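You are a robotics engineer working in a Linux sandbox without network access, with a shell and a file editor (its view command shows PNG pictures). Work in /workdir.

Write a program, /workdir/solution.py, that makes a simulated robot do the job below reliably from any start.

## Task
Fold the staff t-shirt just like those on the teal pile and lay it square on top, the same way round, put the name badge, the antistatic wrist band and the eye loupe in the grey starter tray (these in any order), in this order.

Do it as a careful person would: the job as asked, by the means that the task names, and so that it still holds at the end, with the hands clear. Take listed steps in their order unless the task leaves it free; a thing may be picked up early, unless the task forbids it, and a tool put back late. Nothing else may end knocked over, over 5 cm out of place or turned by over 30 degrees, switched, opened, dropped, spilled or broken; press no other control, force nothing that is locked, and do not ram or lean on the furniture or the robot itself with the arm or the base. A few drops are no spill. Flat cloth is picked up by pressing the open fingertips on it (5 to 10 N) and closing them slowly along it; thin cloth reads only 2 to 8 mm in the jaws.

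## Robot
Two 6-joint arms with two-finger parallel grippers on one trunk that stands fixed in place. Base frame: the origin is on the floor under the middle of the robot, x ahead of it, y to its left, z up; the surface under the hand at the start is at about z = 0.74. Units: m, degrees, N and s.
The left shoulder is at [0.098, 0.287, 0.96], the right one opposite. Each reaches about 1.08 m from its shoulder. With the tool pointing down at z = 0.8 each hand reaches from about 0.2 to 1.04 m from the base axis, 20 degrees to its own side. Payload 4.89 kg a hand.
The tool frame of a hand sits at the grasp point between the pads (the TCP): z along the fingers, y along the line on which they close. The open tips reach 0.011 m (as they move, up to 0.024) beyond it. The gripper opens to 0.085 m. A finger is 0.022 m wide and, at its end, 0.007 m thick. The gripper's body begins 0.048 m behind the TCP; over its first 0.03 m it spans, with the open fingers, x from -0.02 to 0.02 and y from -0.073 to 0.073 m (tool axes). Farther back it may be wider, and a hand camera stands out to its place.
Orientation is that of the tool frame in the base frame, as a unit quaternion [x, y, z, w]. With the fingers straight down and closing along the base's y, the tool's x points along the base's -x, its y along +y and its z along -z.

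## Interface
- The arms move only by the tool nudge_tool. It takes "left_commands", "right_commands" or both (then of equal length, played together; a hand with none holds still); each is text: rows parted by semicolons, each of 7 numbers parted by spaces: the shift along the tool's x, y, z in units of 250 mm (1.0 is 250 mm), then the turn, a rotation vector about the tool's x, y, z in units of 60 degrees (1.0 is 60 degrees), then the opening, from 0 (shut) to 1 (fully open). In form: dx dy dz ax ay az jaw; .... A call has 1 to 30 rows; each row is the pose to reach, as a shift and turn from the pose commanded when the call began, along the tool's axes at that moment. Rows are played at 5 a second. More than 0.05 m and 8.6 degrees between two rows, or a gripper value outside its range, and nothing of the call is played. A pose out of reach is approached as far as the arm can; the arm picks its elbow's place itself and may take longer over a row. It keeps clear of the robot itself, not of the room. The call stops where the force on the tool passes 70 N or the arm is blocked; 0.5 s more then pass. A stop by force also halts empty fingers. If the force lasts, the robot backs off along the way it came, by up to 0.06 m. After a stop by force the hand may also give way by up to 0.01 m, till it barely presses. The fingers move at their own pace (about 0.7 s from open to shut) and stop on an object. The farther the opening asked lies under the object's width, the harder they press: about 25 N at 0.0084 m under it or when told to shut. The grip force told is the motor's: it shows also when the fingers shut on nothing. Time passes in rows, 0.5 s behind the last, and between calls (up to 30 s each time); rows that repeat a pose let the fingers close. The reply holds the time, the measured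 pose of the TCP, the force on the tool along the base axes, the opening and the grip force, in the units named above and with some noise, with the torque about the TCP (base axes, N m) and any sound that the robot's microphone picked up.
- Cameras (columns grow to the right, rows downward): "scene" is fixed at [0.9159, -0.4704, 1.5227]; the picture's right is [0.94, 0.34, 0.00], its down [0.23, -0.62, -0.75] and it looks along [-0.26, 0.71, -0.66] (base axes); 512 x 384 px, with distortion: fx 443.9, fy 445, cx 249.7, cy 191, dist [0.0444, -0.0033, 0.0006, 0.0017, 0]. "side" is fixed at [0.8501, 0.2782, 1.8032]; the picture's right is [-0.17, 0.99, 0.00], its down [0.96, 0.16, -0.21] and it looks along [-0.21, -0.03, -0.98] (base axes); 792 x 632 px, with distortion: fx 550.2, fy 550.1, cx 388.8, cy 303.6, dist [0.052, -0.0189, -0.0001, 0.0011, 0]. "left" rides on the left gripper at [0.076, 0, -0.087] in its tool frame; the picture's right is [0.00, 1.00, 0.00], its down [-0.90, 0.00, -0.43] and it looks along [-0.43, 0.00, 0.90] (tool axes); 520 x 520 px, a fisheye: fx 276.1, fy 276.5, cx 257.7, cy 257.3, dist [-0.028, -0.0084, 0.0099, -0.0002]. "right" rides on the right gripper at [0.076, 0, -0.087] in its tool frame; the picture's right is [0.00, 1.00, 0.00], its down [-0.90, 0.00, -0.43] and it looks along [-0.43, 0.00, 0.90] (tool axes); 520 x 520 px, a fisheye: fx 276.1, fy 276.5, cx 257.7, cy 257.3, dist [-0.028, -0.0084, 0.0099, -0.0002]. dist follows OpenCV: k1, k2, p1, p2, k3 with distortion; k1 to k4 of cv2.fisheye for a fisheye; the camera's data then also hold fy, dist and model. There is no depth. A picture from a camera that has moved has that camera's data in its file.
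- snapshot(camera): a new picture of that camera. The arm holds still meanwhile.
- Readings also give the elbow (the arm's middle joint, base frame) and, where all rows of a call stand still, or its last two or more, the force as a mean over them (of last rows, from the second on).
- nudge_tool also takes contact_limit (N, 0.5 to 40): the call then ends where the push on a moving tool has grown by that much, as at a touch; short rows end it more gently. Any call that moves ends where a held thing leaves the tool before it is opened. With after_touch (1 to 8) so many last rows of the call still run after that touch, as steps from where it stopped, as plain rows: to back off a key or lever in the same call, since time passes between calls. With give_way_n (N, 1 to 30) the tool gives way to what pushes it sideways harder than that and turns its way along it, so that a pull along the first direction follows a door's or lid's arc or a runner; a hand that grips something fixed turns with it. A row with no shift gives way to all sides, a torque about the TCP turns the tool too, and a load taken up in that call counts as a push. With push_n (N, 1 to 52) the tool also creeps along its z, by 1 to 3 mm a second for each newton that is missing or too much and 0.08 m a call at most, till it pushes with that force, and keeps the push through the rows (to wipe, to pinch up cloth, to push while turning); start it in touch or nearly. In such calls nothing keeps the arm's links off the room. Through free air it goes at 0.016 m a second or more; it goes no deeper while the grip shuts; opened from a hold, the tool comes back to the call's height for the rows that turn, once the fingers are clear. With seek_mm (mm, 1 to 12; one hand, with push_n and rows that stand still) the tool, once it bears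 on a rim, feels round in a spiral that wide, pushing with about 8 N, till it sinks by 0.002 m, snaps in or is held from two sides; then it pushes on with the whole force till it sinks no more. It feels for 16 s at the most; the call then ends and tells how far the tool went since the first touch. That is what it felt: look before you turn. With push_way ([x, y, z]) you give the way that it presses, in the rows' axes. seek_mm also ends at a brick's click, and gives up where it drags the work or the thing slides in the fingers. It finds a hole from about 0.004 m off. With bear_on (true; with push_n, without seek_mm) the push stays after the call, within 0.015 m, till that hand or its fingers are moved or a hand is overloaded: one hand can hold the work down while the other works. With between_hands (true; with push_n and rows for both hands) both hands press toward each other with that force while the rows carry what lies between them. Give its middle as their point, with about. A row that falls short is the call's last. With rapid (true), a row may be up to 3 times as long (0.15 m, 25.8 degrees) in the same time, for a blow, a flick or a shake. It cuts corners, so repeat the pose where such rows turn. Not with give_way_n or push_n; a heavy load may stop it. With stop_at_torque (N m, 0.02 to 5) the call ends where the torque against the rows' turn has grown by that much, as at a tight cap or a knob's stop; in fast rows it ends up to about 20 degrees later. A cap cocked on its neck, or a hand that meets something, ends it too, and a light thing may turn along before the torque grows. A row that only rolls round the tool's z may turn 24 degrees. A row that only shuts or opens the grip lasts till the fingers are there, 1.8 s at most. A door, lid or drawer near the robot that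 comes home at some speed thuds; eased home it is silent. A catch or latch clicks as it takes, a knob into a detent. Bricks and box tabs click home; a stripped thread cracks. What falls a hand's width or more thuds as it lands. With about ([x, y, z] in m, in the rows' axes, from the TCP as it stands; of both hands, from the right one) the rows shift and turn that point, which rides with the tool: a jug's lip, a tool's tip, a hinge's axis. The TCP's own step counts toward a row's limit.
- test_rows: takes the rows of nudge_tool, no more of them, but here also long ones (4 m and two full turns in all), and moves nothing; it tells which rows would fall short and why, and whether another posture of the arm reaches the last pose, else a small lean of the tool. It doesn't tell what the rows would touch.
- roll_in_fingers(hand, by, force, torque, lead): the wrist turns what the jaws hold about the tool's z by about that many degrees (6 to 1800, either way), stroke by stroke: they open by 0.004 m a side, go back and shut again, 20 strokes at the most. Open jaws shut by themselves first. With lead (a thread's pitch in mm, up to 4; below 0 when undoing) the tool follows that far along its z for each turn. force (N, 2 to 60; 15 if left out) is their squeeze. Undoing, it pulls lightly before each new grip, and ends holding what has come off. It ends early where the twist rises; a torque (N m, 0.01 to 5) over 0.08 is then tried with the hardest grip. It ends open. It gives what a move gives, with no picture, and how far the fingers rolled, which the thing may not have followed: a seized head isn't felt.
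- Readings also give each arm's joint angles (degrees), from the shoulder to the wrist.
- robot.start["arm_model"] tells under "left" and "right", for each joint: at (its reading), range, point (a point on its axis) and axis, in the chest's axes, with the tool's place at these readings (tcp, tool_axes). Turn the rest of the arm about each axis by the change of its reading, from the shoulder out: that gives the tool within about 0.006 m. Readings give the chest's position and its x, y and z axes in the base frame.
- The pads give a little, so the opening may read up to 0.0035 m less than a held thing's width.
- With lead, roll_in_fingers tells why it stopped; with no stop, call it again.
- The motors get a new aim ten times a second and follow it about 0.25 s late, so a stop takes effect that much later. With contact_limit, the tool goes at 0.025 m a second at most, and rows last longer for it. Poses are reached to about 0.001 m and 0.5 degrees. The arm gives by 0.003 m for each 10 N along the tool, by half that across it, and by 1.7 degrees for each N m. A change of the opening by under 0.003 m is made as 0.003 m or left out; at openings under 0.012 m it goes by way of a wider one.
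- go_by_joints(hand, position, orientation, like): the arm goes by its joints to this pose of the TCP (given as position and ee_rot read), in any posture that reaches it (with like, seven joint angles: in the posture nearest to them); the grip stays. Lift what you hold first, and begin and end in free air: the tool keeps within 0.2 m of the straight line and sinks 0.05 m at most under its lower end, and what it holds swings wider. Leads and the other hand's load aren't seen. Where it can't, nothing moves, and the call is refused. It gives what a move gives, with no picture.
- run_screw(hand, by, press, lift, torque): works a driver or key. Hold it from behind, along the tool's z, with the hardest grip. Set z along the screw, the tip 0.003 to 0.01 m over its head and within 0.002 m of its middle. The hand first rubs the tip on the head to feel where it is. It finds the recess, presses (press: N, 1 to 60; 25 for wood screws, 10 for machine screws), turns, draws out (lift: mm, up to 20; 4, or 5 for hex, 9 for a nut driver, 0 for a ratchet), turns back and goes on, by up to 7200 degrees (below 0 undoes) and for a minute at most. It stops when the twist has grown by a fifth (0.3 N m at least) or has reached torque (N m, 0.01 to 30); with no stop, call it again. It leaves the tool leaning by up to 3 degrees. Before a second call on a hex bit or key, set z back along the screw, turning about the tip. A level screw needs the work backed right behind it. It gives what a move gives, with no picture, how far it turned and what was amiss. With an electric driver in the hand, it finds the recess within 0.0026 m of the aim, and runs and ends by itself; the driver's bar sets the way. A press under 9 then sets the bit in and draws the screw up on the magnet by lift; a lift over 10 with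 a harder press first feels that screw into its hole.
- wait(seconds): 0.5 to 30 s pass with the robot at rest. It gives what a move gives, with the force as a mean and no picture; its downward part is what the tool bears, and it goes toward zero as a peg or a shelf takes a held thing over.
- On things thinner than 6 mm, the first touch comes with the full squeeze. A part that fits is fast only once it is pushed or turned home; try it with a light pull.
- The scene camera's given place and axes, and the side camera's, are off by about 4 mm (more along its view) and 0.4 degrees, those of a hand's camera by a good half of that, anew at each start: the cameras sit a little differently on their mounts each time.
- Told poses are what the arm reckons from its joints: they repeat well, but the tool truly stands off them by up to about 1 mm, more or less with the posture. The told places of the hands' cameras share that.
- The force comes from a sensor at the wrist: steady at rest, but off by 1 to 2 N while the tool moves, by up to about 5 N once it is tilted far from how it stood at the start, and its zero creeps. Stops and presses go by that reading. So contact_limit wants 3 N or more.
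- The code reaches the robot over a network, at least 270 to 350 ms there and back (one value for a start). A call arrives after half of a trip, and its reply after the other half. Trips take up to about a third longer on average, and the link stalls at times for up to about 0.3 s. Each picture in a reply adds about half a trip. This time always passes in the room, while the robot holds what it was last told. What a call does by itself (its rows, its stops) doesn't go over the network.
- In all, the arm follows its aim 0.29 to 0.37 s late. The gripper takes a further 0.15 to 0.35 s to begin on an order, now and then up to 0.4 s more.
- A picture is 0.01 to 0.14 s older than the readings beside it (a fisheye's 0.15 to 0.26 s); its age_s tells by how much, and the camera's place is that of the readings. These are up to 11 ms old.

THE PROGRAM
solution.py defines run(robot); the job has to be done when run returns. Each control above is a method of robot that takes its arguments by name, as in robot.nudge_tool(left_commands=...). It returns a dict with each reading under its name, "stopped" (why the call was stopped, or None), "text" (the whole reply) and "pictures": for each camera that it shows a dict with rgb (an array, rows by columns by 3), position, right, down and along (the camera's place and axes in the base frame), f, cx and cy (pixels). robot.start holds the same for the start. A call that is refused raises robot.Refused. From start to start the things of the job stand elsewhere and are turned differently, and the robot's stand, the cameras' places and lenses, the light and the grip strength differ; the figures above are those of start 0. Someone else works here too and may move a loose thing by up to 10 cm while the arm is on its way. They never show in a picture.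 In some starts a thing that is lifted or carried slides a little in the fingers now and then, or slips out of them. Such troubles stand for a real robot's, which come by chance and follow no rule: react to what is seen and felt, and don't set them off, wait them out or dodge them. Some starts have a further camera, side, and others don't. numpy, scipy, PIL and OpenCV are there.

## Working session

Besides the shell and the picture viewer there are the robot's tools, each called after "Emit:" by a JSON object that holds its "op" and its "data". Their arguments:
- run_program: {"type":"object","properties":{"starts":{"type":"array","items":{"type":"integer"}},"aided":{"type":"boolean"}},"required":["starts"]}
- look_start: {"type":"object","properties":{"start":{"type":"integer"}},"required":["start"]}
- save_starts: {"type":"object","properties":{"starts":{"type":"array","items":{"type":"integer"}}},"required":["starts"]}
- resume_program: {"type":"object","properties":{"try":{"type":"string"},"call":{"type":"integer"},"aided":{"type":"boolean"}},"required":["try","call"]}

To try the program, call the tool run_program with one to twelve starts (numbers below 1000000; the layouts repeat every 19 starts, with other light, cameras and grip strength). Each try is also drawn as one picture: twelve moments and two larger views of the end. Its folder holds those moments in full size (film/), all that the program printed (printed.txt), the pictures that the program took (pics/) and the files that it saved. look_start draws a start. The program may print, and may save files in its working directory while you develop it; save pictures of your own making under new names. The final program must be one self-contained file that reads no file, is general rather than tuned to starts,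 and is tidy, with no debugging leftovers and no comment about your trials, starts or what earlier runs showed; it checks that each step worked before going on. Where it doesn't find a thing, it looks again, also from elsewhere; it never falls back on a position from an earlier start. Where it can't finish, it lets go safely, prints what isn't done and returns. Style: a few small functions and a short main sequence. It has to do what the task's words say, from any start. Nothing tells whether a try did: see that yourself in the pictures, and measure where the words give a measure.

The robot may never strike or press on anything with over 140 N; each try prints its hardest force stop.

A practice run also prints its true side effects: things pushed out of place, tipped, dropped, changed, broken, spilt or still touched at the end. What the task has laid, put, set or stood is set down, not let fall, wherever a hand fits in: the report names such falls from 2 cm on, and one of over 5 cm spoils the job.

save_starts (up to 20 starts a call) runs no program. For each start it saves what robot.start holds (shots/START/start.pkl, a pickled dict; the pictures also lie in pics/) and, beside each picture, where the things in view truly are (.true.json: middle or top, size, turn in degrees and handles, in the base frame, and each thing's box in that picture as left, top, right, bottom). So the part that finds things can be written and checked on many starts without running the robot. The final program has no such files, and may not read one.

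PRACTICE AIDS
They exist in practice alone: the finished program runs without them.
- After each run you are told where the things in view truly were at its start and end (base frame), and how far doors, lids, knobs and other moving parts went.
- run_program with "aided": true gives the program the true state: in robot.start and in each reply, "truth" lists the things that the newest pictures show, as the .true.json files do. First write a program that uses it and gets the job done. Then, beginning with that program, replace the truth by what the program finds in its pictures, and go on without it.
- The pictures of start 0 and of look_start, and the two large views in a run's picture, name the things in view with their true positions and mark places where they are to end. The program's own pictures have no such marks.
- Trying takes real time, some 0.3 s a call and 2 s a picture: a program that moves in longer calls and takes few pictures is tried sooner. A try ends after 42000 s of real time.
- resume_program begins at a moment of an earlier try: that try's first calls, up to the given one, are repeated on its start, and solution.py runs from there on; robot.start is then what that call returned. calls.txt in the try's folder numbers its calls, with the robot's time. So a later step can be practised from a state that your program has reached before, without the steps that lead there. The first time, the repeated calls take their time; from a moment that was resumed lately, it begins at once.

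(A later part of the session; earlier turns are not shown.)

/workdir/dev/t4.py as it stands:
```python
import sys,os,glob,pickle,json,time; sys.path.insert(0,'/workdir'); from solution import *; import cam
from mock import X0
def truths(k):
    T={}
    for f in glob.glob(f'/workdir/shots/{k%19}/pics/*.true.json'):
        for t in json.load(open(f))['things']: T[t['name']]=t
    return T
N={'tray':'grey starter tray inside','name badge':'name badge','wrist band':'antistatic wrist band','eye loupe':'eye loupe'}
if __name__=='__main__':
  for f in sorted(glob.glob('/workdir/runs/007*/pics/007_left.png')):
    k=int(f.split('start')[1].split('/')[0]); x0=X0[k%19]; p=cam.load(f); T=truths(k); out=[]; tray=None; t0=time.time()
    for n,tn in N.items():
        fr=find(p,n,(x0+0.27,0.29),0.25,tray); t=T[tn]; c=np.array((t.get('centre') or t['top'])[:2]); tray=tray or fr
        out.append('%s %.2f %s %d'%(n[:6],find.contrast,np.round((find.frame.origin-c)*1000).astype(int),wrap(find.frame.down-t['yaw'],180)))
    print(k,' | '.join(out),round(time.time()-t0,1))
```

```bash
cd /workdir; cat src/d_shirt.py; cat src/x6.py
```

```text
# ---------------------------------------------------------------- the shirt

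INSET = 0.023         # how far inside its sides a folded shirt is pinched
STROKE = 0.098        # how far from its middle line the shirt on the pile is stroked
PILE_PLAY = 0.015, 0.03       # how far the pile may stand off its goal, sideways and lengthways


class Bench:
    """The bench's front edge, the pile, and the free lane to the left of the pile in which the shirt is folded."""

    def __init__(self, arms):
        self.front = front_edge(View(arms.look('right', (0.55, -0.18), 0.5, 12), 0))
        self.near = max(self.front + 0.055, 0.38)
        tray, things = survey_things(arms, self.front)
        if not tray:
            raise Trouble('the tray is not to be seen')
        edges = [tray.world(np.multiply(TRAY.mark, (side, -1)) / 2)[1] for side in (-1, 1)]
        self.left = min(0.24, *edges, *[frame.origin[1] - 0.035 for frame in things.values() if frame]) - 0.015
        view = View(survey(arms, (self.front + 0.2, -0.18), 0.52), 0.04)
        middle = view.xy[printed_patch(view)].mean(0)
        height = arms.feel('right', middle)
        self.pile = Pile(arms.look('right', middle + [0.02, 0], 0.36), height)
        lack = self.pile.home.origin[1] + self.pile.size[0] / 2 + 0.72 - self.left
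        self.aside = self.pile.home.origin - [0, np.clip(lack, 0, 0.09)]
        note('bench', self.front, self.left, self.pile.home.origin, self.pile.size, self.pile.height, 'lack', lack)  # DBG

    def shirt_in(self, picture, height=0.004):
        """A view of the lane, the shirt's mask in it, and the mask of where the shirt could not be told."""
        view = View(picture, height)
        eye, xy = picture['position'], view.xy
        at_top = xy + (eye[:2] - xy) * self.pile.height / (eye[2] - TABLE)
        hidden = self.pile.covers(xy, 0.01) | self.pile.covers(at_top, 0.01) | (xy[..., 1] > self.left + 0.014)
        return view, view.cloth(hidden), hidden | ~view.seen


def survey(arms, xy, height=0.46):
    """A picture from the right hand, with the left one out of the way."""
    away = np.array([0.45, 0.3, 1.08])
    arms.go({'left': dict(at=(arms.place('left') + away) / 2)},
            {'left': dict(at=away, yaw=0), 'right': dict(at=above(xy, height), yaw=0, tilt=9, jaw=1)}, {'rows': 2})
    return arms.picture('right')


def slide_pile(arms, pile, goal):
    """Push the pile squarely by its lowest shirt, with the open fingers, until it is seen at the goal."""
    for _ in range(4):
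        off = pile.home.local(goal) - pile.home.local(pile.frame.origin)
        axis = np.argmax(np.abs(off) / PILE_PLAY)
        if abs(off[axis]) < PILE_PLAY[axis]:
            return
        way = np.sign(off[axis]) * pile.home.axes[axis]
        start, end = (pile.frame.origin + way * (shift - pile.size[axis] / 2) for shift in (-0.04, abs(off[axis]) - 0.007))
        rot = reaching('right', [above(start, 0.14), above(start, 0)], wrap(heading(way) - 45, 180) + 45, 18, heading(way))
        arms.go({'right': dict(at=above(start, 0.14), rot=rot, jaw=1)},
                {'right': dict(at=above(start, -0.005), rot=rot), 'step': 0.025},
                {'right': dict(at=above(end, -0.005), rot=rot), 'step': 0.015})
        arms.go(*[{'right': dict(at=above(end - way * 0.025, height), rot=rot)} for height in (-0.002, 0.14)])
        there = pile.frame.origin + way * abs(off[axis])
        pile.follow(arms.look('right', there + [0.02, 0], 0.36), there)
        log('slid', pile.frame.origin - goal, round(pile.frame.down, 1))  # DBG
    raise Trouble('the pile does not slide')


def hang(arms, bench, hand, y):
    """Lift the shirt in one hand until it hangs clear of the bench; returns the x at which it hangs."""
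    x = min(bench.front + 0.25, 0.74)
    rest = {'left': dict(at=[0.45, 0.3, 1.08]), 'right': dict(at=[0.5, -0.45, 1.08])}
    arms.go({**rest, hand: dict(at=[x - 0.02, arms.place(hand)[1] / 2 - 0.04, 1.1], yaw=-30 * SIDE[hand])},
            {hand: dict(at=[x, y, 1.53], tilt=72)}, {'rows': 3})
    arms.check(hand)
    return x


def trail(arms, bench):
    """Hang the shirt from the right hand and draw it out over the bench; returns the spot that hung lowest."""
    x = hang(arms, bench, 'right', 0.03)
    if V['drop']:  # DBG
        V['drop'] -= 1; arms.go({'right': dict(jaw=0.5), 'rows': 6}); arms.check('right')  # DBG
    arms.go({'right': dict(at=[x, -0.42, 1.12], yaw=10, tilt=21), 'left': dict(at=[x - 0.02, 0.08, 1.02], yaw=0, jaw=1)})
    arms.check('right')
    view, cloth, _ = bench.shirt_in(arms.picture('left'))
    spot = tip_of(view, cloth, (x, 9))
    show('trail', view, cloth, points=[spot[0]])  # DBG
    if spot[0][1] > -0.16:
        return spot
    arms.go({'right': dict(at=[x, -0.44, 0.8])})
    arms.let_go('right')
    return tip_of(*bench.shirt_in(survey(arms, (x, -0.2)))[:2], (x, 9))


def stretch(arms, most):
    """Move the right hand away from the left until the cloth between them is taut; returns their distance."""
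    left = arms.place('left')
    arms.go({'right': dict(at=left + most * unit(arms.place('right') - left), rot=arms.rot('right'))}, contact_limit=3.5)
    arms.check('left', 'right')
    return np.linalg.norm(arms.place('right') - left)


def lay_diagonal(arms, bench):
    """Spread the shirt between the hands and lay it down, the left hand holding on; returns its Frame if face up."""
    x, y = np.clip(bench.front + 0.48, 0.77, 0.99), min(0.2, bench.left + 0.02)
    span = min(0.67, np.linalg.norm(arms.place('left') - arms.place('right')) + 0.06)
    arms.go({'left': dict(at=arms.place('left') + [0, 0, 0.25])},
            {'left': dict(at=[x, y, 1.23], yaw=-70, tilt=45), 'right': dict(at=[x, y - span, 1.23], yaw=40, tilt=45)})
    span = stretch(arms, 0.74)
    arms.go({'left': dict(at=[x, y, 1.14], tilt=45), 'right': dict(at=[x, y - span, 1.14], tilt=45)},
            {'left': dict(at=[x - 0.39, y, 0.79]), 'right': dict(at=[x - 0.39, y - span + 0.01, 0.81])})
    arms.let_go('right')
    view, cloth, blind = bench.shirt_in(arms.look('right', (x - 0.17, y - 0.45), 0.42, 6))
    top = [*mirrored([NECK, COLLAR, SHOULDER]), (0, 0.02), NECK, *SLEEVE]
    shirt, miss = match_outline(view, cloth, blind, top, Frame((x - 0.09, y - 0.61), 136), 0.12, 24)
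    if cloth.sum() * view.cell ** 2 < 0.05:
        raise Trouble('the shirt has slid off the bench')
    log('diagonal', miss, len(view.lettering(cloth)[0]))  # DBG
    show('diagonal', view, cloth, [shirt.world(top)], [shirt.world((0.14, 0.058))])  # DBG
    return shirt if miss < 0.008 and len(view.lettering(cloth)[0]) > 60 else None


def first_hold(arms, bench):
    """Where to pick the shirt up: by a cuff if a sleeve lies open, else by what sticks out most."""
    view, cloth, blind = bench.shirt_in(survey(arms, (bench.near + 0.15, -0.15), 0.52), 0.01)
    x, y = np.moveaxis(view.xy, -1, 0)
    spot = cuff_of(view, cloth, blind) or lobe(view, cloth, (x > bench.front + 0.02) & (y < bench.left))
    show('heap', view, cloth, points=[spot[0]])  # DBG
    return spot


def take_by_side(arms, bench):
    """From any heap, end with the left hand on a corner of the hem and the right on the shoulder above it.

    A shirt held by a cuff hangs lowest by the opposite corner of the hem.
    """
    spot, across = first_hold(arms, bench)
    for _ in range(8):
        arms.pinch(right=(above(spot, 0.008), across))
        spot, across = trail(arms, bench)
        if not arms.holds('right'):
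            continue
        arms.yaw['left'] = -60
        arms.pinch(left=(above(spot, 0.004), across))
        shirt = lay_diagonal(arms, bench)
        if shirt:
            arms.yaw['right'] = 90
            arms.pinch(right=(above(shirt.world((0.14, 0.058)), 0.004), shirt.down + 90))
            return
        arms.go({'left': dict(at=above(arms.place('left'), 0.015))})
        arms.let_go('left')
        spot, across = first_hold(arms, bench)
    raise Trouble('the shirt does not open out')


def lay_flat(arms, bench):
    """Lay the shirt on its face along the lane, with the held side and its sleeve folded onto the back."""
    near, hem, x = bench.near, bench.left - 0.005, min(bench.near + 0.5, 1.03)
    arms.go({'left': dict(at=[x - 0.3, hem, 1.1], yaw=-90), 'right': dict(at=[x - 0.15, hem - 0.55, 1.05], yaw=90)},
            {'left': dict(at=[x - 0.1, hem, 1.33], tilt=60), 'right': dict(at=[x - 0.1, hem - 0.58, 1.26], tilt=60)})
    y = hem - np.sqrt((stretch(arms, 0.66) - 0.025) ** 2 - 0.07 ** 2)

    def both(x, z, tilt, step=0.044):
        return {'left': dict(at=[x, hem, z + 0.07], tilt=tilt), 'right': dict(at=[x, y, z], tilt=tilt), 'step': step}
    arms.go(both(x, 1.25, 75), {'rows': 3}, both(x - 0.02, 1.2, 75), both(near + 0.22, 0.98, 45, 0.035),
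            both(near, 0.755, 30, 0.03), {'left': dict(at=[near + 0.088, hem - 0.008, 0.755]), 'step': 0.02})
    arms.check('left', 'right')
    arms.let_go('left', comb=(0.035, 0))
    view, cloth, _ = bench.shirt_in(arms.picture('left'))
    spot, _ = tip_of(view, cloth, (near - 0.08, hem + 0.08))
    show('corner', view, cloth, points=[spot])  # DBG
    arms.pinch(left=(above(spot, 0.008), 0))
    ends = {'left': spot[1] + 0.004, 'right': y - 0.004}
    arms.go(*[{hand: dict(at=[near + ahead, ends[hand], z], tilt=21) for hand in SIDE} | {'step': 0.03}
              for ahead, z in ((0.12, 0.91), (0.12, 0.91), (0.07, 0.81), (0, 0.755))])
    arms.check('left', 'right')
    arms.let_go('left', 'right')


def fold_over(arms, goals, height, comb, lean=0):
    """Carry pinched cloth up over its crease and down to the goals, the left hand leaning as asked; leave it there."""
    up, down = {'step': 0.033}, {'step': 0.03}
    for hand, goal in goals.items():
        start, tilt = arms.place(hand)[:2], lean * (hand == 'left')
        up[hand] = dict(at=above((start + goal) / 2, 0.44 * np.linalg.norm(goal - start)), tilt=tilt)
        down[hand] = dict(at=above(goal, height), tilt=tilt)
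    arms.go(up, down)
    arms.check(*goals)
    arms.let_go(*goals, opening=0.5, comb=comb)


def fold_side(arms, bench):
    """Fold the flat shirt's far side and sleeve onto its back; returns a Frame at the middle of the strip."""
    view, cloth, blind = bench.shirt_in(survey(arms, (bench.near + 0.19, bench.left - 0.42)))
    side = [*SLEEVE, HEM, (-0.05, HEM[1])]
    shirt, miss = match_outline(view, cloth, blind, side, Frame((bench.near + 0.14, bench.left - 0.69), 90), 0.07, 12)
    show('flat', view, cloth, [shirt.world(side)])  # DBG
    width, span = bench.pile.size[0] - 0.01, (0.08, 0.62)
    crease = edge(shirt, view.xy[cloth], 0, -1, span)
    log('flat', miss, round(shirt.down), 'crease', crease)  # DBG
    if miss > 0.009 or len(view.lettering(cloth)[0]) > 60 or np.abs(crease + width / 2).max() > 0.05:
        raise Trouble('the shirt does not lie flat on its face')
    ends = shirt.world(np.transpose([crease + width / 2, span]))
    strip = Frame(ends.mean(0), heading(ends[1] - ends[0]))
    cuff, across = tip_of(view, cloth, shirt.world(np.add(CUFF_TOP, (0.08, -0.015))))
    corner, _ = tip_of(view, cloth, shirt.world(np.add(HEM, 0.06)))
    arms.yaw.update(left=-90, right=0)
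    arms.pinch(left=(above(corner, 0.004), strip.down + 90), right=(above(cuff, 0.004), across))
    goals = {hand: strip.world(strip.local(spot) * (-1, 1) + (width + slack, 0))
             for hand, spot, slack in (('left', corner, 0), ('right', cuff, 0.055))}
    fold_over(arms, goals, 0.018, -0.04 * strip.axes[0])
    return strip


class Folded:
    """A folded shirt as it is seen: a Frame at its middle, its widths at both ends, its length and its flaws."""

    def __init__(self, view, cloth, guess):
        self.points, self.frame = view.xy[cloth], guess
        for _ in range(3):
            top, bottom = np.percentile(self.frame.local(self.points)[:, 1], (0.15, 99))
            span = top + 0.07, bottom - 0.03
            low, high = (edge(self.frame, self.points, 0, sign, span) for sign in (-1, 1))
            end = edge(self.frame, self.points, 1, 1, (low[1] + 0.03, high[1] - 0.03))
            slant = np.degrees(np.diff(low + high)[0] / np.diff(span)[0] / 2)
            self.frame = Frame(self.frame.world((np.mean([low, high]), (top + end.mean()) / 2)), self.frame.down - slant)
        self.widths, self.length, self.skew = high - low, end.mean() - top, end[1] - end[0]
        self.sticking = (np.abs(self.frame.local(self.points)) - (self.widths.mean() / 2, self.length / 2)).max()
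        self.letters = np.vstack(view.lettering(cloth))

    def sides(self, v):
        """Where the left hand and the right pinch it at this level."""
        return np.array([edge(self.frame, self.points, 0, sign, (v - 0.02, v + 0.02)).mean() - sign * INSET
                         for sign in (-1, 1)])

    def corners(self, inside):
        """The spots for both hands, this far inside the end that is away from the collar."""
        us = self.sides(self.length / 2 - 0.04)
        return dict(zip(SIDE, np.transpose([us, edge(self.frame, self.points, 1, 1, us) - inside])))


def look_at(arms, bench, guess, tag):
    view, cloth, _ = bench.shirt_in(survey(arms, (guess.origin[0] + 0.03, guess.origin[1]), 0.42), 0.01)
    show(tag, view, cloth)  # DBG
    folded = Folded(view, cloth, guess)
    log(tag, round(folded.frame.down), 'w', folded.widths, 'l', folded.length, 'skew', folded.skew, 'out', folded.sticking)  # DBG
    return folded


def take_by_corners(arms, folded, spots, height, opening, turns, lean=0):
    """Pinch a folded shirt at two spots, closing at these angles to its length."""
    arms.yaw.update(left=0, right=0)
    arms.pinch(opening, 0.003, lean, **{hand: (above(folded.frame.world(spots[hand]), height), folded.frame.down + turn)
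                                        for hand, turn in zip(SIDE, turns)})


def fold_hem(arms, bench, strip):
    """Fold the strip's hem up to its shoulders; returns a Frame at about the middle of what that makes.

    Lifting the hem first draws the shoulders a hand's width nearer, into the left hand's reach.
    """
    spots, top = strip.corners(0.014), -strip.length / 2
    take_by_corners(arms, strip, spots, 0.007, 0.5, (180, 180))
    arms.go({hand: dict(at=arms.place(hand) + [0, 0, 0.215], tilt=21 * (hand == 'left')) for hand in SIDE} | {'step': 0.03})
    shift = strip.sides(top + 0.1).mean() - np.mean([u for u, _ in spots.values()])
    goals = {hand: strip.frame.world((u + shift - 0.003 * SIDE[hand], top + V['goal'])) for hand, (u, _) in spots.items()}
    fold_over(arms, goals, 0.025, -V['hem_comb'] * strip.frame.axes[1], 21)
    return Frame(strip.frame.world((0, top + 0.26)), strip.frame.down)


def draw_aside(arms, bench, folded):
    """Draw the folded shirt by its fold to the lane's left end, to make room for the pile; returns its new Frame."""
    spots = folded.corners(0.018)
    take_by_corners(arms, folded, spots, 0.012, 0.5, (180, 180))
    goal = Frame((folded.frame.origin[0], bench.left - 0.01 - folded.length / 2), 90)
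    arms.go(*[{hand: dict(at=above(frame.world(spots[hand] + (0, shift)), height), tilt=12 * (hand == 'left')) for hand in SIDE} | {'step': 0.03}
              for frame, shift, height in ((folded.frame, 0.02, 0.04), (goal, -0.045, 0.035), (goal, -0.02, 0.02))])
    arms.check('left', 'right')
    arms.let_go('left', 'right', opening=0.5, comb=(0, 0.025))
    return goal


def pile_place(bench, folded):
    """Where the pile is beside the folded shirt, with its far corners in the left hand's reach."""
    y = folded.frame.origin[1] - (folded.length + bench.pile.size[0]) / 2 - 0.04
    x, home = np.sqrt(0.95 ** 2 - (0.3 - y) ** 2) - 0.06, bench.pile.home.origin[0]
    return np.array([np.clip(x, home - 0.09, max(home, 0.53)), y])


def swing_of(arms, bar, height, width):
    """How far the fold of the hanging shirt is to one side of the bar that the hands make."""
    view = View(arms.picture('left'), height)
    local = bar.local(view.xy[view.patches()])
    below = local[np.abs(local[:, 1]) < 0.06, 0]
    show('hanging', view, view.patches(), [bar.world([(-0.15, 0), (0.15, 0)])])  # DBG
    log('hanging', below.min() + width / 2, 'lying', int(((local[:, 1] < -0.09) & (local[:, 1] > -0.18) & (local[:, 0] < 0)).sum()))  # DBG
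    if not len(below):
        raise Trouble('the shirt does not hang from the hands')
    return np.clip(below.min() + width / 2, -0.03, 0.03)


def lay_on_pile(arms, pile, folded):
    """Hang the folded shirt by its shoulders and the hem on them, turn it, and lay it face up along the pile."""
    depth, gap = np.clip(2 * folded.length - 0.62, 0.1, 0.14), 0.08      # from the collar to just past the hem
    v, drop = depth - gap / 2 - folded.length / 2, folded.length - depth + 0.012
    us = folded.sides(v + 0.02)
    take_by_corners(arms, folded, {hand: (u, v) for hand, u in zip(SIDE, us)}, 0.014, gap / 0.085, (0, 0), 8)
    yaws, turn, high = dict(arms.yaw), wrap(pile.frame.down - 180 - folded.frame.down), pile.height + drop + 0.06
    lifted, start = folded.frame.world((0, v + 0.17)), pile.frame.world((0, pile.size[1] / 2 + 0.012))
    lead = 0    # how much further from the fold than the right hand the left one holds

    def pose(middle, share, height, laid=0, step=0.03):
        bar = Frame(middle, folded.frame.down + turn * share)
        return {hand: dict(at=above(bar.world((u, laid * SIDE[hand] * lead / 2)), height + (1 - laid) * SIDE[hand] * lead / 2),
                           yaw=yaws[hand] + turn * share, tilt=15 * (hand == 'left'))
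                for hand, u in zip(SIDE, us - us.mean())} | {'step': step}

    def over_pile(ahead, height):
        return pose(pile.frame.world((0, pile.size[1] / 2 - ahead)), 1, pile.height + height, max(0, ahead / drop), 0.022)
    arms.go(pose(folded.frame.world((us.mean(), v + 0.09)), 0, 0.17), pose(lifted, 0, high), {'rows': 6})
    arms.check('left', 'right')
    lead = swing_of(arms, Frame(lifted, folded.frame.down), high - drop, folded.widths[1]) * (us[1] - us[0]) / drop
    arms.go(*[pose(lifted + (start - lifted) * t, t, high) for t in np.linspace(0, 1, 4)], {'rows': 5})
    arms.check('left', 'right')
    arms.go(over_pile(-0.012, drop + 0.01), over_pile(0.07, drop - 0.05), over_pile(0.75 * drop, 0.25 * drop + 0.035),
            over_pile(drop, 0.026))
    arms.check('left', 'right')
    arms.let_go('left', 'right', opening=0.6)


def stroke(arms, pile, level, lengths, force=2):
    """With shut fingertips, draw the top half of the shirt on the pile toward its collar, each side by its own length."""
    def both(height, share, step):
        return {hand: dict(at=above(pile.frame.world((SIDE[hand] * STROKE, level - share * length)), pile.height + height), jaw=0,
                           yaw=wrap(pile.frame.down + 90), tilt=15 * (hand == 'left'))
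                for hand, length in zip(SIDE, lengths)} | {'step': step}
    arms.go(both(0.08, 0, 0.044), both(0.016, 0, 0.02))
    arms.go({'rows': 4}, both(0.016, 1, 0.008), push_n=force, push_way=[0, 0, 1])
    arms.go(both(0.08, 1, 0.03))


def print_levels(arms, pile):
    """How far along the pile the print's lower line runs, under the left hand's stroke and under the right's."""
    view = View(survey(arms, pile.frame.origin + [0.02, 0], 0.38), pile.height + 0.028)
    cloth = view.patches() & pile.covers(view.xy, 0.02)
    line = pile.frame.local(view.lettering(cloth)[1])
    box = np.array([[1, 1], [1, -1], [-1, -1], [-1, 1], [1, 1]]) / 2  # DBG
    show('print', view, cloth, [pile.frame.world(box * pile.size)])  # DBG
    if len(line) < 200:
        raise Trouble('the print does not show on top')
    levels = np.polyval(np.polyfit(*line.T, 1), (STROKE, -STROKE))
    log('print', len(line), line.mean(0)[0], levels)  # DBG
    return levels


def smooth(arms, pile, held):
    """Unroll the shoulders, which lie back on the chest from where they were held, and draw them evenly to the pile's."""
    laid = print_levels(arms, pile)
    stroke(arms, pile, {hand: (v + 0.02, v - 0.078) for hand, v in held.items()}, (0.031, 0.026))
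    for _ in range(2):
        levels = print_levels(arms, pile)
        short = levels - (laid - max(laid.mean() - V['level'], *(laid - levels)))
        if short.max() < 0.006:
            break
        stroke(arms, pile, {hand: (v - 0.135, v - 0.135 - gap) for hand, v, gap in zip(SIDE, levels, short)}, (0.02, 0.02))


def report(arms, pile):  # DBG
    view = View(survey(arms, pile.frame.origin + [0.02, 0], 0.38), pile.height + 0.008)  # DBG
    box, cloth = np.array([[1, 1], [1, -1], [-1, -1], [-1, 1], [1, 1]]) / 2, view.cloth()  # DBG
    show('laid', view, cloth, [pile.frame.world(box * pile.size)])  # DBG
    local, white = pile.frame.local(view.xy[cloth]), pile.frame.local(view.lettering(cloth)[1])  # DBG
    log('laid over', -local.min(0) - pile.size / 2, local.max(0) - pile.size / 2, 'print', *([white.mean(0), round(np.degrees(np.polyfit(*white.T, 1)[0]))] if len(white) > 50 else []))  # DBG


def fold_onto_pile(arms, bench):
    slide_pile(arms, bench.pile, bench.aside)
    take_by_side(arms, bench)
    lay_flat(arms, bench)
    strip = look_at(arms, bench, fold_side(arms, bench), 'strip')
    folded = look_at(arms, bench, fold_hem(arms, bench, strip), 'double')
    folded = look_at(arms, bench, draw_aside(arms, bench, folded), 'aside')
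    place, home = pile_place(bench, folded), bench.pile.home.origin
    for goal in (home[0], place[1]), place:
        slide_pile(arms, bench.pile, goal)
    lay_on_pile(arms, bench.pile, folded)
    report(arms, bench.pile)  # DBG
    for goal in (home[0], place[1]), home:
        slide_pile(arms, bench.pile, goal)


def clear_lane(arms, bench):
    """After a mishap, put the shirt down in the lane, off the pile, and free the hands."""
    pile = bench.pile
    holder = next((hand for hand in ('right', 'left') if arms.holds(hand)), None)
    arms.let_go(*[hand for hand in SIDE if hand != holder])
    if not holder:
        return
    y = bench.left - 0.15
    x = hang(arms, bench, holder, y)
    arms.go({holder: dict(at=[x, y - 0.05, TABLE + 0.12])})
    arms.let_go(holder)




import os
START = int(os.getcwd().split('start')[-1]) if 'start' in os.getcwd() else 0
V = dict(drop=0, hem_b=0.0, goal=0.167, hem_comb=0.06, taut=0.014, relay=0, gap=0.08, seam=(0.295, 0.752))
if START % 2: V.update(taut=0, relay=1)
if START // 2 % 2: V.update(gap=0.06)
if START // 4 % 3 == 0: V.update(seam=(0.33, 0.56), hem_b=0.01)


def run(robot):
    arms = Arms(robot)
    try:
        bench = Bench(arms)
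        for attempt in range(2):
            try:
                fold_onto_pile(arms, bench)
                break
            except Trouble as trouble:
                print('TROUBLE', trouble)
                if arms.state['time_s'] > 70:
                    break
                clear_lane(arms, bench)
    except Exception as e:
        import traceback
        print('FAILED', repr(e)[:200], [f.lineno for f in traceback.extract_tb(e.__traceback__)])
```

```bash
cd /workdir; cat src/c_see.py
```

```text
# ---------------------------------------------------------------- seeing

def project(picture, points):
    """Pixels of base-frame points in a hand camera's fisheye picture."""
    d = points - picture['position']
    x, y, z = d @ picture['right'], d @ picture['down'], d @ picture['along']
    r = np.hypot(x, y) + 1e-9
    t = np.arctan2(r, z)
    scale = t * np.polyval([*picture['dist'][::-1], 1], t * t) / r
    return picture['cx'] + picture['f'] * x * scale, picture['cy'] + picture['fy'] * y * scale


class View:
    """A picture laid on a level plane: rows run along x and columns along y."""

    def __init__(self, picture, height=0.004, low=(0.1, -1.0), high=(1.35, 0.62), cell=CELL):
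        self.picture, self.low, self.cell = picture, np.array(low), cell
        self.xy = np.stack(np.meshgrid(*[np.arange(a, b, cell) for a, b in zip(low, high)], indexing='ij'), -1)
        u, v = project(picture, np.dstack([self.xy, np.full(self.xy.shape[:2], TABLE + height)]))
        rgb = cv2.GaussianBlur(picture['rgb'].astype(np.float32), (0, 0), 0.6)
        self.rgb = cv2.remap(rgb, u.astype(np.float32), v.astype(np.float32), cv2.INTER_LINEAR) + 2
        du, dv = (u - picture['cx']) / picture['f'], (v - picture['cy']) / picture['fy']
        self.seen = (np.hypot(du, dv) < 1.02) & (u > 2) & (u < rgb.shape[1] - 3) & (v > 2) \
            & ((dv < 0.1) | (dv < 0.45) & (np.abs(du) < 0.3))
        self.tone = self.rgb / bench_colour(picture)

    def index(self, xy):
        return np.moveaxis((np.asarray(xy) - self.low) / self.cell, -1, 0)

    def sample(self, image, xy):
        return ndimage.map_coordinates(image.astype(np.float32), self.index(xy), order=1, mode='nearest')

    def teal(self):
        red, green, blue = np.moveaxis(self.tone, -1, 0)
        return self.seen & (blue > 1.3 * red) & (blue > 1.04 * green) & (blue < 1.6 * green) & (green > 1.12 * red)

    def patches(self, without=False):
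        """All teal patches, with their print and their folds' shadows filled in."""
        mask = ndimage.binary_fill_holes(morph(self.teal() & ~np.asarray(without), cv2.MORPH_CLOSE, 2))
        return morph(mask, cv2.MORPH_OPEN, 2)

    def cloth(self, without=False):
        return largest(self.patches(without))

    def lettering(self, cloth):
        """Points of the white and of the yellow line of the print."""
        red, _, blue = np.moveaxis(self.tone, -1, 0)
        inside = morph(cloth, cv2.MORPH_ERODE, 5)
        bright = inside & (red > 1.9 * np.median(red[cloth]))
        return self.xy[bright & (blue > 0.95 * red)], self.xy[bright & (blue < 0.75 * red)]


def bench_colour(picture):
    """The colour of the bright, unclipped, cream parts of a picture: its white balance and exposure."""
    rgb = cv2.blur(picture['rgb'], (5, 5))[::4, ::4].reshape(-1, 3).astype(float) + 2
    red, green, blue = rgb.T
    cream = (rgb.max(1) < 252) & (red > 0.85 * green) & (red < 1.22 * green) & (blue < 0.97 * green) & (green > 60)
    if cream.sum() < 50:
        return np.array([200.0, 190.0, 160.0])
    return np.median(rgb[cream & (green >= np.median(green[cream]))], axis=0)


def morph(mask, operation, radius):
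    disc = cv2.getStructuringElement(cv2.MORPH_ELLIPSE, (2 * radius + 1,) * 2)
    return cv2.morphologyEx(mask.astype(np.uint8), operation, disc) > 0


def largest(mask):
    labels, count = ndimage.label(mask)
    return labels == 1 + np.argmax(np.bincount(labels.ravel())[1:]) if count else mask


def depth_inside(view, mask):
    """Signed distance to a mask's outline, positive inside."""
    return (ndimage.distance_transform_edt(mask) - ndimage.distance_transform_edt(~mask) - (mask - 0.5)) * view.cell


class Frame:
    """Where a shirt lies: the point between its collar's tips, and the heading from there to its hem."""

    def __init__(self, origin, down):
        self.origin, self.down = np.array(origin, float), down
        self.axes = np.array([ray(down - 90), ray(down)])

    def world(self, uv):
        return self.origin + np.asarray(uv) @ self.axes

    def local(self, xy):
        return (np.asarray(xy) - self.origin) @ self.axes.T


def mirrored(corners):
    return [(-u, v) for u, v in corners[::-1]]


def match_outline(view, cloth, blind, corners, guess, shift, turn, unseen=0.008):
    """Fit a stretch of the shirt's outline to the cloth's; returns its Frame and the mean miss."""
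    points, depths = [], []
    for a, b in zip(np.array(corners[:-1]), np.array(corners[1:])):
        inward = unit([a[1] - b[1], b[0] - a[0]])
        for t in np.linspace(0, 1, int(np.linalg.norm(b - a) / 0.012) + 3)[1:-1]:
            points += [a + (b - a) * t + inward * depth for depth in (-0.008, 0.008)]
            depths += [-0.008, 0.008]
    middle = np.mean(points, axis=0)
    points, depth = np.array(points) - middle, np.where(blind, np.nan, depth_inside(view, cloth))
    centre, down, step = guess.world(middle), guess.down, 0.012
    while step > 0.0005:
        grid = np.arange(-shift, shift + 1e-6, step)
        centres = centre + np.stack(np.meshgrid(grid, grid), -1).reshape(-1, 1, 2)
        trials = []
        for angle in down + np.arange(-turn, turn + 1e-6, step * 250):
            rows, columns = np.rint(view.index(centres + Frame((0, 0), angle).world(points))).astype(int)
            found = depth[rows.clip(0, depth.shape[0] - 1), columns.clip(0, depth.shape[1] - 1)]
            miss = np.nan_to_num(np.minimum(np.abs(found - depths), 0.02), nan=unseen).mean(1)
            trials.append((miss.min(), angle, *centres[miss.argmin(), 0]))
        miss, down, *centre = min(trials)
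        shift, turn, step = step, step * 250, step / 3
    return Frame(centre - Frame((0, 0), down).world(middle), down), miss


def front_edge(view):
    """The x at which the bench top begins."""
    red, green, _ = np.moveaxis(view.tone, -1, 0)
    top = view.seen & (green > 0.6) & (red < 1.15 * green) | view.teal()
    share = (top - 0.5 * view.seen)[:, np.abs(view.xy[0, :, 1]) < 0.4].sum(1)
    return view.xy[np.convolve(share, [1] * 12 + [-1] * 12, 'same').argmax(), 0, 0]


def lobe(view, cloth, allowed):
    """A spot just inside the cloth's most protruding part, and the heading across that part."""
    bulk = depth_inside(view, cloth) > 0.7 * depth_inside(view, cloth).max()
    out = ndimage.distance_transform_edt(~bulk) * cloth * allowed
    if not out.any():
        raise Trouble('the shirt is not to be seen')
    return tip_of(view, cloth, view.xy[np.unravel_index(out.argmax(), out.shape)])


def cuff_of(view, cloth, blind):
    """The tip of a sleeve that lies open, if there is one."""
    if cloth.sum() * view.cell ** 2 < 0.1:
        return None
    guess = Frame(view.xy[cloth].mean(0), 0)
    fitted = [(*match_outline(view, cloth, blind, corners, guess, 0.42, 180, 0.02), side)
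              for corners, side in ((SLEEVE, 1), (mirrored(SLEEVE), -1))]
    shirt, miss, side = min(fitted, key=lambda fit: fit[1])
    note('sleeve', miss); cuff_of.miss = miss, shirt.world(SLEEVE if side > 0 else mirrored(SLEEVE))  # DBG
    return tip_of(view, cloth, shirt.world((side * (CUFF_TOP[0] + 0.03), CUFF_TOP[1]))) if miss < 0.0085 else None


def tip_of(view, cloth, toward):
    """A spot just inside the end of the cloth that is nearest to a place, and the heading across that end."""
    points = view.xy[cloth]
    if not len(points):
        raise Trouble('the shirt is not to be seen')
    end = points[np.linalg.norm(points - toward, axis=1).argmin()]
    inward = unit(points[np.linalg.norm(points - end, axis=1) < 0.05].mean(0) - end)
    return end + 0.018 * inward, heading(inward) + 90


def printed_patch(view):
    """The teal patch that shows the most print."""
    labels, _ = ndimage.label(view.patches())
    patches = [labels == i for i in np.nonzero(np.bincount(labels.ravel()) * view.cell ** 2 > 0.03)[0] if i]
    if not any(all(map(len, view.lettering(patch))) for patch in patches):
        raise Trouble('the pile is not to be seen')
    return max(patches, key=lambda patch: len(view.lettering(patch)[0]))


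def edge(frame, points, axis, sign, span):
    """Where cloth ends along one axis of a frame (the top end if sign is 1), at both ends of a span of the other."""
    local, stations = frame.local(points), np.linspace(*span, 15)
    ends = [(s, sign * np.max(sign * local[close, axis]))
            for s in stations if (close := np.abs(local[:, 1 - axis] - s) < 0.004).any()]
    if len(ends) < 8:
        raise Trouble('an edge of the shirt is not where it should be')
    slope, offset, *_ = stats.theilslopes(*np.transpose(ends)[::-1], method='joint')
    return offset + slope * np.array(span)


class Pile:
    """The pile's top: its height, its size and a Frame at its middle that points from collar to fold."""

    def __init__(self, picture, height):
        view = View(picture, height - 0.005)
        mask = printed_patch(view)
        white, yellow = (points.mean(0) for points in view.lettering(mask))
        centre, _, angle = cv2.minAreaRect(view.xy[mask].astype(np.float32))
        self.frame = Frame(centre, angle + 90 * round((heading(yellow - white) - angle) / 90))
        self.height, self.size = height, np.ptp(self.frame.local(view.xy[mask]), axis=0)
        self.follow(picture, centre)
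        self.home = self.frame

    def follow(self, picture, guess):
        """Find the pile again near a place, by its sides and its fold."""
        view = View(picture, self.height - 0.005)
        outline = np.array([(1, -0.7), (1, 1), (-1, 1), (-1, -0.7)]) * self.size / 2
        self.frame, miss = match_outline(view, view.patches(), ~view.seen, outline, Frame(guess, self.frame.down), 0.12, 15)
        note('pile', miss)  # DBG

    def covers(self, xy, margin):
        return (np.abs(self.frame.local(xy)) < self.size / 2 + margin).all(-1)
```

```bash
cd /workdir; cat src/x9.py; cat runs/024_start487/printed.txt; sed -n 60,85p runs/024_start487/calls.txt | cut -c1-150; cat dev/sheet.py dev/zoom.py dev/ed.py dev/build.py; ls runs | awk -F_ '{print $1}' | uniq -c | tr '\n' ' '
```

```text
V = dict(level=0.008)
E = 6


def run(robot):
    arms = Arms(robot)
    arms.jaw = dict(left=0, right=0)
    arms.yaw.update(left=-88.7, right=-88.7)
    pile = Pile.__new__(Pile)
    pile.height, pile.size, pile.frame = 0.038, np.array([0.284, 0.356]), Frame((0.644, -0.338), 181.3)
    p0 = {hand: arms.place(hand) for hand in SIDE}

    def leg(ahead, up, inward=0, jaw=None, step=0.015, rows=1):
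        return {hand: dict(at=[*p0[hand][:2] + pile.frame.axes.T @ (-SIDE[hand] * inward, -ahead), TABLE + pile.height + up], tilt=15 * (hand == 'left'), **({} if jaw is None else dict(jaw=jaw))) for hand in SIDE} | {'step': step, 'rows': rows}
    if E == 1:
        arms.go(leg(0, 0.026, jaw=0.22, rows=3), leg(0.11, 0.026, 0.015), leg(0.12, 0.1, 0.015, step=0.03))
    if E == 2:
        arms.go(leg(0, 0.026, jaw=0.6, rows=3), leg(0, 0.09, step=0.03), leg(-0.02, 0.09, 0.025, jaw=0, rows=4), leg(-0.02, 0.032, 0.025, step=0.02))
        arms.go(leg(0.085, 0.026, 0.02), leg(0.09, 0.09, 0.02, step=0.03))
    if E == 3:
        arms.go(leg(0, 0.026, jaw=0.6, rows=3), leg(0, 0.09, step=0.03), leg(-0.015, 0.09, 0.025, jaw=0, rows=4), leg(-0.015, 0.038, 0.025, step=0.02),
                leg(0.055, 0.038, 0.025), leg(0.085, 0.06, 0.02), leg(0.09, 0.09, 0.02, step=0.03))
    if E == 4:
        held = {hand: pile.frame.local(arms.place(hand)[:2])[1] for hand in SIDE}
        arms.let_go('left', 'right', opening=0.6)
        smooth(arms, pile, held)
    if E == 5:
        levels = print_levels(arms, pile)
        stroke(arms, pile, {'left': (-0.075, -0.075 - 0.022), 'right': (-0.075, -0.075)}, (0.02, 0.02))
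        levels = print_levels(arms, pile)
        stroke(arms, pile, {'left': (-0.06, -0.06 - 0.03), 'right': (-0.06, -0.09)}, (0.02, 0.02))
        levels = print_levels(arms, pile)
        return
    if E == 6:
        stroke(arms, pile, -0.06, (0.02, 0))
        levels = print_levels(arms, pile)
        stroke(arms, pile, -0.06, (0.03, 0.03))
        levels = print_levels(arms, pile)
        return
    report(arms, pile)
pinch 5.9
pinch 5.6
diagonal 0.005 714
pinch 5.2
pinch 5.6
flat 0.005 89 crease [-0.127, -0.129]
pinch 2.3 4.9
strip 88 w [0.265, 0.269] l 0.673 skew -0.0 out 0.01
pinch 5.2 5.6
double 81 w [0.272, 0.289] l 0.359 skew -0.004 out 0.008
pinch 5.6 6.8
aside 91 w [0.286, 0.28] l 0.368 skew -0.005 out 0.008
slid [-0.007, 0.007] 181.7
slid [-0.019, 0.012] 180.7
pinch 4.3 7.6
hanging 0.017 lying 0
hanging 0.005 lying 0
laid over [0.003, -0.013] [0.01, -0.002] print [0.02, 0.036] -2
slid [0.001, 0.018] 179.7
slid [0.0, 0.008] 179.7
slid [-0.003, 0.01] 179.3
60 228.2 s snapshot
61 235.4 s nudge_tool
62 240.1 s nudge_tool
63 242.0 s nudge_tool
64 245.7 s nudge_tool
65 246.1 s snapshot
66 251.4 s nudge_tool
67 253.4 s nudge_tool
68 256.1 s nudge_tool
69 256.4 s snapshot
70 260.6 s nudge_tool
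71 265.8 s nudge_tool
72 270.9 s nudge_tool
73 271.3 s snapshot
74 273.6 s nudge_tool
75 274.0 s snapshot
76 280.9 s nudge_tool
77 286.2 s nudge_tool
78 290.8 s nudge_tool
79 296.1 s nudge_tool
80 296.5 s snapshot
81 302.4 s nudge_tool
82 304.4 s nudge_tool
83 307.2 s nudge_tool
84 307.6 s snapshot
85 313.2 s nudge_tool
import sys,glob,cv2,numpy as np
# sheet.py run tags cols [scale] [y_left y_right]: crops of the saved top views, one per start and tag
run,tags,cols=sys.argv[1],sys.argv[2].split(','),int(sys.argv[3]); sc=float(sys.argv[4]) if len(sys.argv)>4 else 1
yl,yr=(float(sys.argv[5]),float(sys.argv[6])) if len(sys.argv)>6 else (0.35,-0.85)
X0=[.425,.425,.225,.425,.325,.475,.475,.475,.475,.425,.425,.325,.525,.225,.475,.225,.425,.425,.375]
ims=[]
for d in sorted(sum([glob.glob(f'/workdir/runs/{r}*') for r in run.split(',')],[])):
    k=int(d.split('start')[1].split('_')[0]); x0=X0[k%19]
    for f in sorted(sum([glob.glob(d+f'/v*_{t}.png') for t in tags],[])):
        im=cv2.imread(f); r=int((1.35-x0-0.7)/0.002); im=im[r:r+375,int((0.62-yl)/0.002):int((0.62-yr)/0.002)]
        im=cv2.resize(im,None,fx=sc,fy=sc,interpolation=cv2.INTER_AREA if sc<1 else cv2.INTER_CUBIC); cv2.putText(im,d.split('/')[-1].replace('start','')+' '+f.split('/')[-1][1:-4],(3,14),0,0.5,(0,0,255),1); ims.append(im)
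while len(ims)%cols: ims.append(ims[0]*0)
cv2.imwrite('/tmp/m.jpg',np.vstack([np.hstack(ims[i:i+cols]) for i in range(0,len(ims),cols)]),[1,88])
"""zoom.py run starts which(-1..) : high-res top view of the pile from the raw picture nearest after the lay"""
import sys,glob,json,cv2,numpy as np; sys.path.insert(0,'/workdir'); import solution as S
def load(f):
    j=json.load(open(f[:-4]+'.json')); j={k:(np.array(v) if isinstance(v,list) else v) for k,v in j.items()}; j['rgb']=cv2.imread(f)[...,::-1].copy(); j.setdefault('f',j.get('fx')); return j
if __name__=='__main__':
    ims=[]
    for k in sys.argv[2].split(','):
        d=glob.glob(f'/workdir/runs/{sys.argv[1]}_start{k}')[0]
        fs=sorted(glob.glob(d+'/pics/*.png')); i=max(n for n,f in enumerate(fs) if 'left' in f)
        p=load(fs[i+int(sys.argv[3])]); v=S.View(p,0.05); m=S.printed_patch(v); c=v.xy[m].mean(0)
        v=S.View(p,0.05,c-0.21,c+0.21,0.001); im=np.clip(v.tone*230*np.array([1.6,1.4,1.3]),0,255).astype(np.uint8)[::-1,::-1,::-1].copy(); im=im[:420,:420]
        cv2.putText(im,k,(3,14),0,0.5,(0,0,255),1); ims.append(im)
    cols=int(sys.argv[4])
    while len(ims)%cols: ims.append(ims[0]*0)
    cv2.imwrite('/tmp/m.jpg',np.vstack([np.hstack(ims[i:i+cols]) for i in range(0,len(ims),cols)]),[1,90])
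def sub(path, old, new):
    s=open(path).read(); assert s.count(old)==1,(path,old,s.count(old)); open(path,'w').write(s.replace(old,new))
def between(path, a, b, new):
    s=open(path).read(); i=s.index(a); j=s.index(b,i+1) if b else len(s); open(path,'w').write(s[:i]+new+s[j:])
c='/workdir/src/c_see.py'; d='/workdir/src/d_shirt.py'; b='/workdir/src/b_arm.py'; x='/workdir/src/x6.py'; m='/workdir/dev/m1.py'
import sys,re
def build(parts,final=False,out='/workdir/solution.py'):
    s=''.join(open('/workdir/src/'+p+'.py').read() for p in parts)
    if final:
        s=re.sub(r'# DBG-BEGIN.*?# DBG-END\n\n\n','',s,flags=re.S)
        s=''.join(l for l in s.splitlines(True) if not l.rstrip().endswith('# DBG'))
    open(out,'w').write(s.rstrip()+'\n')
if __name__=='__main__':
    a=sys.argv[1:]; final='--final' in a; a=[x for x in a if x!='--final']; build(['a_head','dbg']+a,final)
      1 002       1 003       1 004       3 005       8 006       6 007      12 008       6 009       1 010       1 011       6 012      12 013       6 014       2 015       6 016       1 017       6 018       1 019      12 020       1 021      12 022       1 023      12 024       1 025       1 026       1 027       1 028       1 029       1 030       1 031       1 032       1 033 
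```

```bash
cd /workdir; cat dev/m1.py; grep -n '"""' dev/d_shirt_J.py | cut -c1-200
```

```text
"""Dry run of the shirt's motions with made-up sightings; with --rec writes src/x8.py, which has the robot test the paths."""
import sys,os; sys.path.insert(0,'/workdir'); import solution as S, numpy as np, cam, inspect
from mock import Mock,X0
from t4 import truths,N
os.makedirs('/tmp/mock',exist_ok=True); os.chdir('/tmp/mock'); S.QUIET=True; S.show=lambda *a,**k:None; S.report=lambda a,p:S.survey(a,p.frame.origin+[0.02,0],0.38)
S.log=lambda *a:print('    ',*[np.round(x,3) if not isinstance(x,str) else x for x in a]) if a[0] in('x',) else None
PY={1:-.619,2:-.596,10:-.617,13:-.618,15:-.605,16:-.627,17:-.564,18:-.534}
sp=S.slide_pile; play=S.Arms.play; REC=[]
def rec(a,paths,**o):
    who=[f.function for f in inspect.stack()[1:6] if f.function not in('go','rec','slide','<lambda>')][:2]
    n=len(next(iter(paths.values()))); idx=np.unique(np.linspace(0,n-1,min(n,12)).astype(int))
    if who[0]!='press':
        out={}
        for h in S.SIDE:
            P=[(a.place(h),a.rot(h))]+[paths[h][i][:2] if h in paths else (a.place(h),a.rot(h)) for i in idx]
            out[h]=[np.round([*(p-r.apply([0,0,S.TIP])),*r.as_quat()],3).tolist() for p,r in P]
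        REC.append((k,'/'.join(who),out))
    return play(a,paths,**o)
S.Arms.play=rec
for k in [int(a) for a in sys.argv[1:] if a[0]!='-']:
    k%=19; m=Mock(k,'--rec' in sys.argv); x0=m.x0; T=truths(k); own=T['teal staff t-shirt']['own_corners']; st={}
    S.front_edge=lambda v:x0
    S.find=lambda p,n,*a,**kw:S.Frame((T[N[n]].get('centre') or T[N[n]]['top'])[:2],T[N[n]]['yaw']%180)
    S.lobe=lambda v,c,a:(np.array(own[2][:2]),145)
    S.cuff_of=lambda *a:None
    def tip(v,c,t):
        if t[1]==9: return np.array([min(x0+0.25,0.74),0.03]),10
        f=st['flat']; return (f.world((0.338,0.192)),f.down) if f.local(t)[1]<0.4 else (f.world((0.222,0.68)),f.down+45)
    S.tip_of=lambda v,c,t:(np.array([t[0]+0.12,t[1]-0.09]),0) if t[0]<max(x0+0.055,0.38) and t[1]!=9 else tip(v,c,t)
    S.swing_of=lambda *a:0.02
    def mo(v,c,b,p,g,s,t): st['n']=st.get('n',0)+1; st['flat']=g; return g,0
    S.match_outline=mo
    S.View.cloth=lambda s,w=None:np.ones(s.seen.shape,bool); S.log=S.log
    S.View.lettering=lambda s,c:[np.zeros((100*(st['n']%2),2))]*2
    S.printed_patch=lambda v:np.linalg.norm(v.xy-[x0+.23,-.63],axis=-1)<.1
    def init(s,*p): s.height=0.039; s.frame=S.Frame((x0+.226,PY.get(k,-.634)),181); s.size=np.array([.283,.353]); s.home=s.frame
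    S.Pile.__init__=init
    def slide(a,p,g): st['goal']=g; sp(a,p,g)
    S.slide_pile=slide
    def locate(s,v,w): s.frame=S.Frame(w,181)
    S.Pile.follow=locate
    S.edge=lambda f,p,ax,sg,span:np.array([1,1])*sg*(0.143 if p is not None else float(os.environ.get('HALF',0.126)) if ax==0 else st['len']/2)
    def fo(s,v,c,g):
        st['len']=0.36 if 'len' in st else 0.692
        s.frame=g; s.points=None; s.widths=np.array([.27,.27]); s.length=st['len']; s.skew=s.sticking=0
    S.Folded.__init__=fo
    S.V.update(eval(os.environ.get('VAR','{}')))
    print('== start',k,x0); S.run(m); print('time',round(m.t),'calls',m.n)
if '--rec' in sys.argv:
    open('/workdir/src/x8.py','w').write('REC = '+repr(REC)+'''
import re, os
def run(robot):
    s = robot.start
    part = 0
    for k, who, out in REC:
        c = {}
        for h, P in out.items():
            back = Rotation.from_quat(s[h + '_ee_rot']).inv()
            c[h + '_commands'] = '; '.join(' '.join('%.4f' % v for v in [*back.apply(np.array(p[:3]) - s[h + '_position']) / 0.25, *(back * Rotation.from_quat(p[3:])).as_rotvec(degrees=True) / 60, 0.5]) for p in P)
        try:
            t = robot.test_rows(**c)['text']
        except robot.Refused as e:
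            t = 'REFUSED short ' + str(e)
        open('trace.txt', 'a').write(repr((k, who, t, out['left'][-1][:3], out['right'][-1][:3])) + '\\n')
''')
    print(len(REC))
8:    """The bench's front edge, the pile, and the free lane to the left of the pile in which the shirt is folded."""
27:        """A view of the lane, the shirt's mask in it, and the mask of where the shirt could not be told."""
36:    """A picture from the right hand, with the left one out of the way."""
44:    """Push the pile sideways by its lowest shirt, with the open fingers, until it is seen at the goal."""
62:    """Lift the shirt in one hand until it hangs clear of the bench; returns the x at which it hangs."""
78:    """Hang the shirt from the right hand and draw it out over the bench; returns the spot that hung lowest."""
95:    """Move the right hand away from the left until the cloth between them is taut; returns their distance."""
103:    """Spread the shirt between the hands and lay it down, the left hand holding on; returns how it lies."""
121:    """From any heap, end with the left hand on a corner of the hem and the right on the shoulder above it.
124:    """
153:    """Lay the shirt on its face along the lane, with the held side and its sleeve folded onto the back."""
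168:    """Fold the flat shirt's hem up to its shoulders; returns the shirt's Frame."""
197:    """Pinch all layers at both ends of one side of a doubled shirt; returns the two spots and its middle's v."""
210:    """Hang the doubled shirt from its crease and lay it face up into a Frame, with its other side folded under.
213:    """
234:    """A folded shirt: a Frame at its middle, its widths near collar and fold, its length, and its flaws."""
261:    """Turn the doubled shirt over and fold it to the pile's width, anew until it is right; returns the Packet."""
280:    """Draw the folded shirt sideways onto the pile by its nearer side."""
309:    """After a mishap, put the shirt down in the lane, off the pile, and free the hands."""
```

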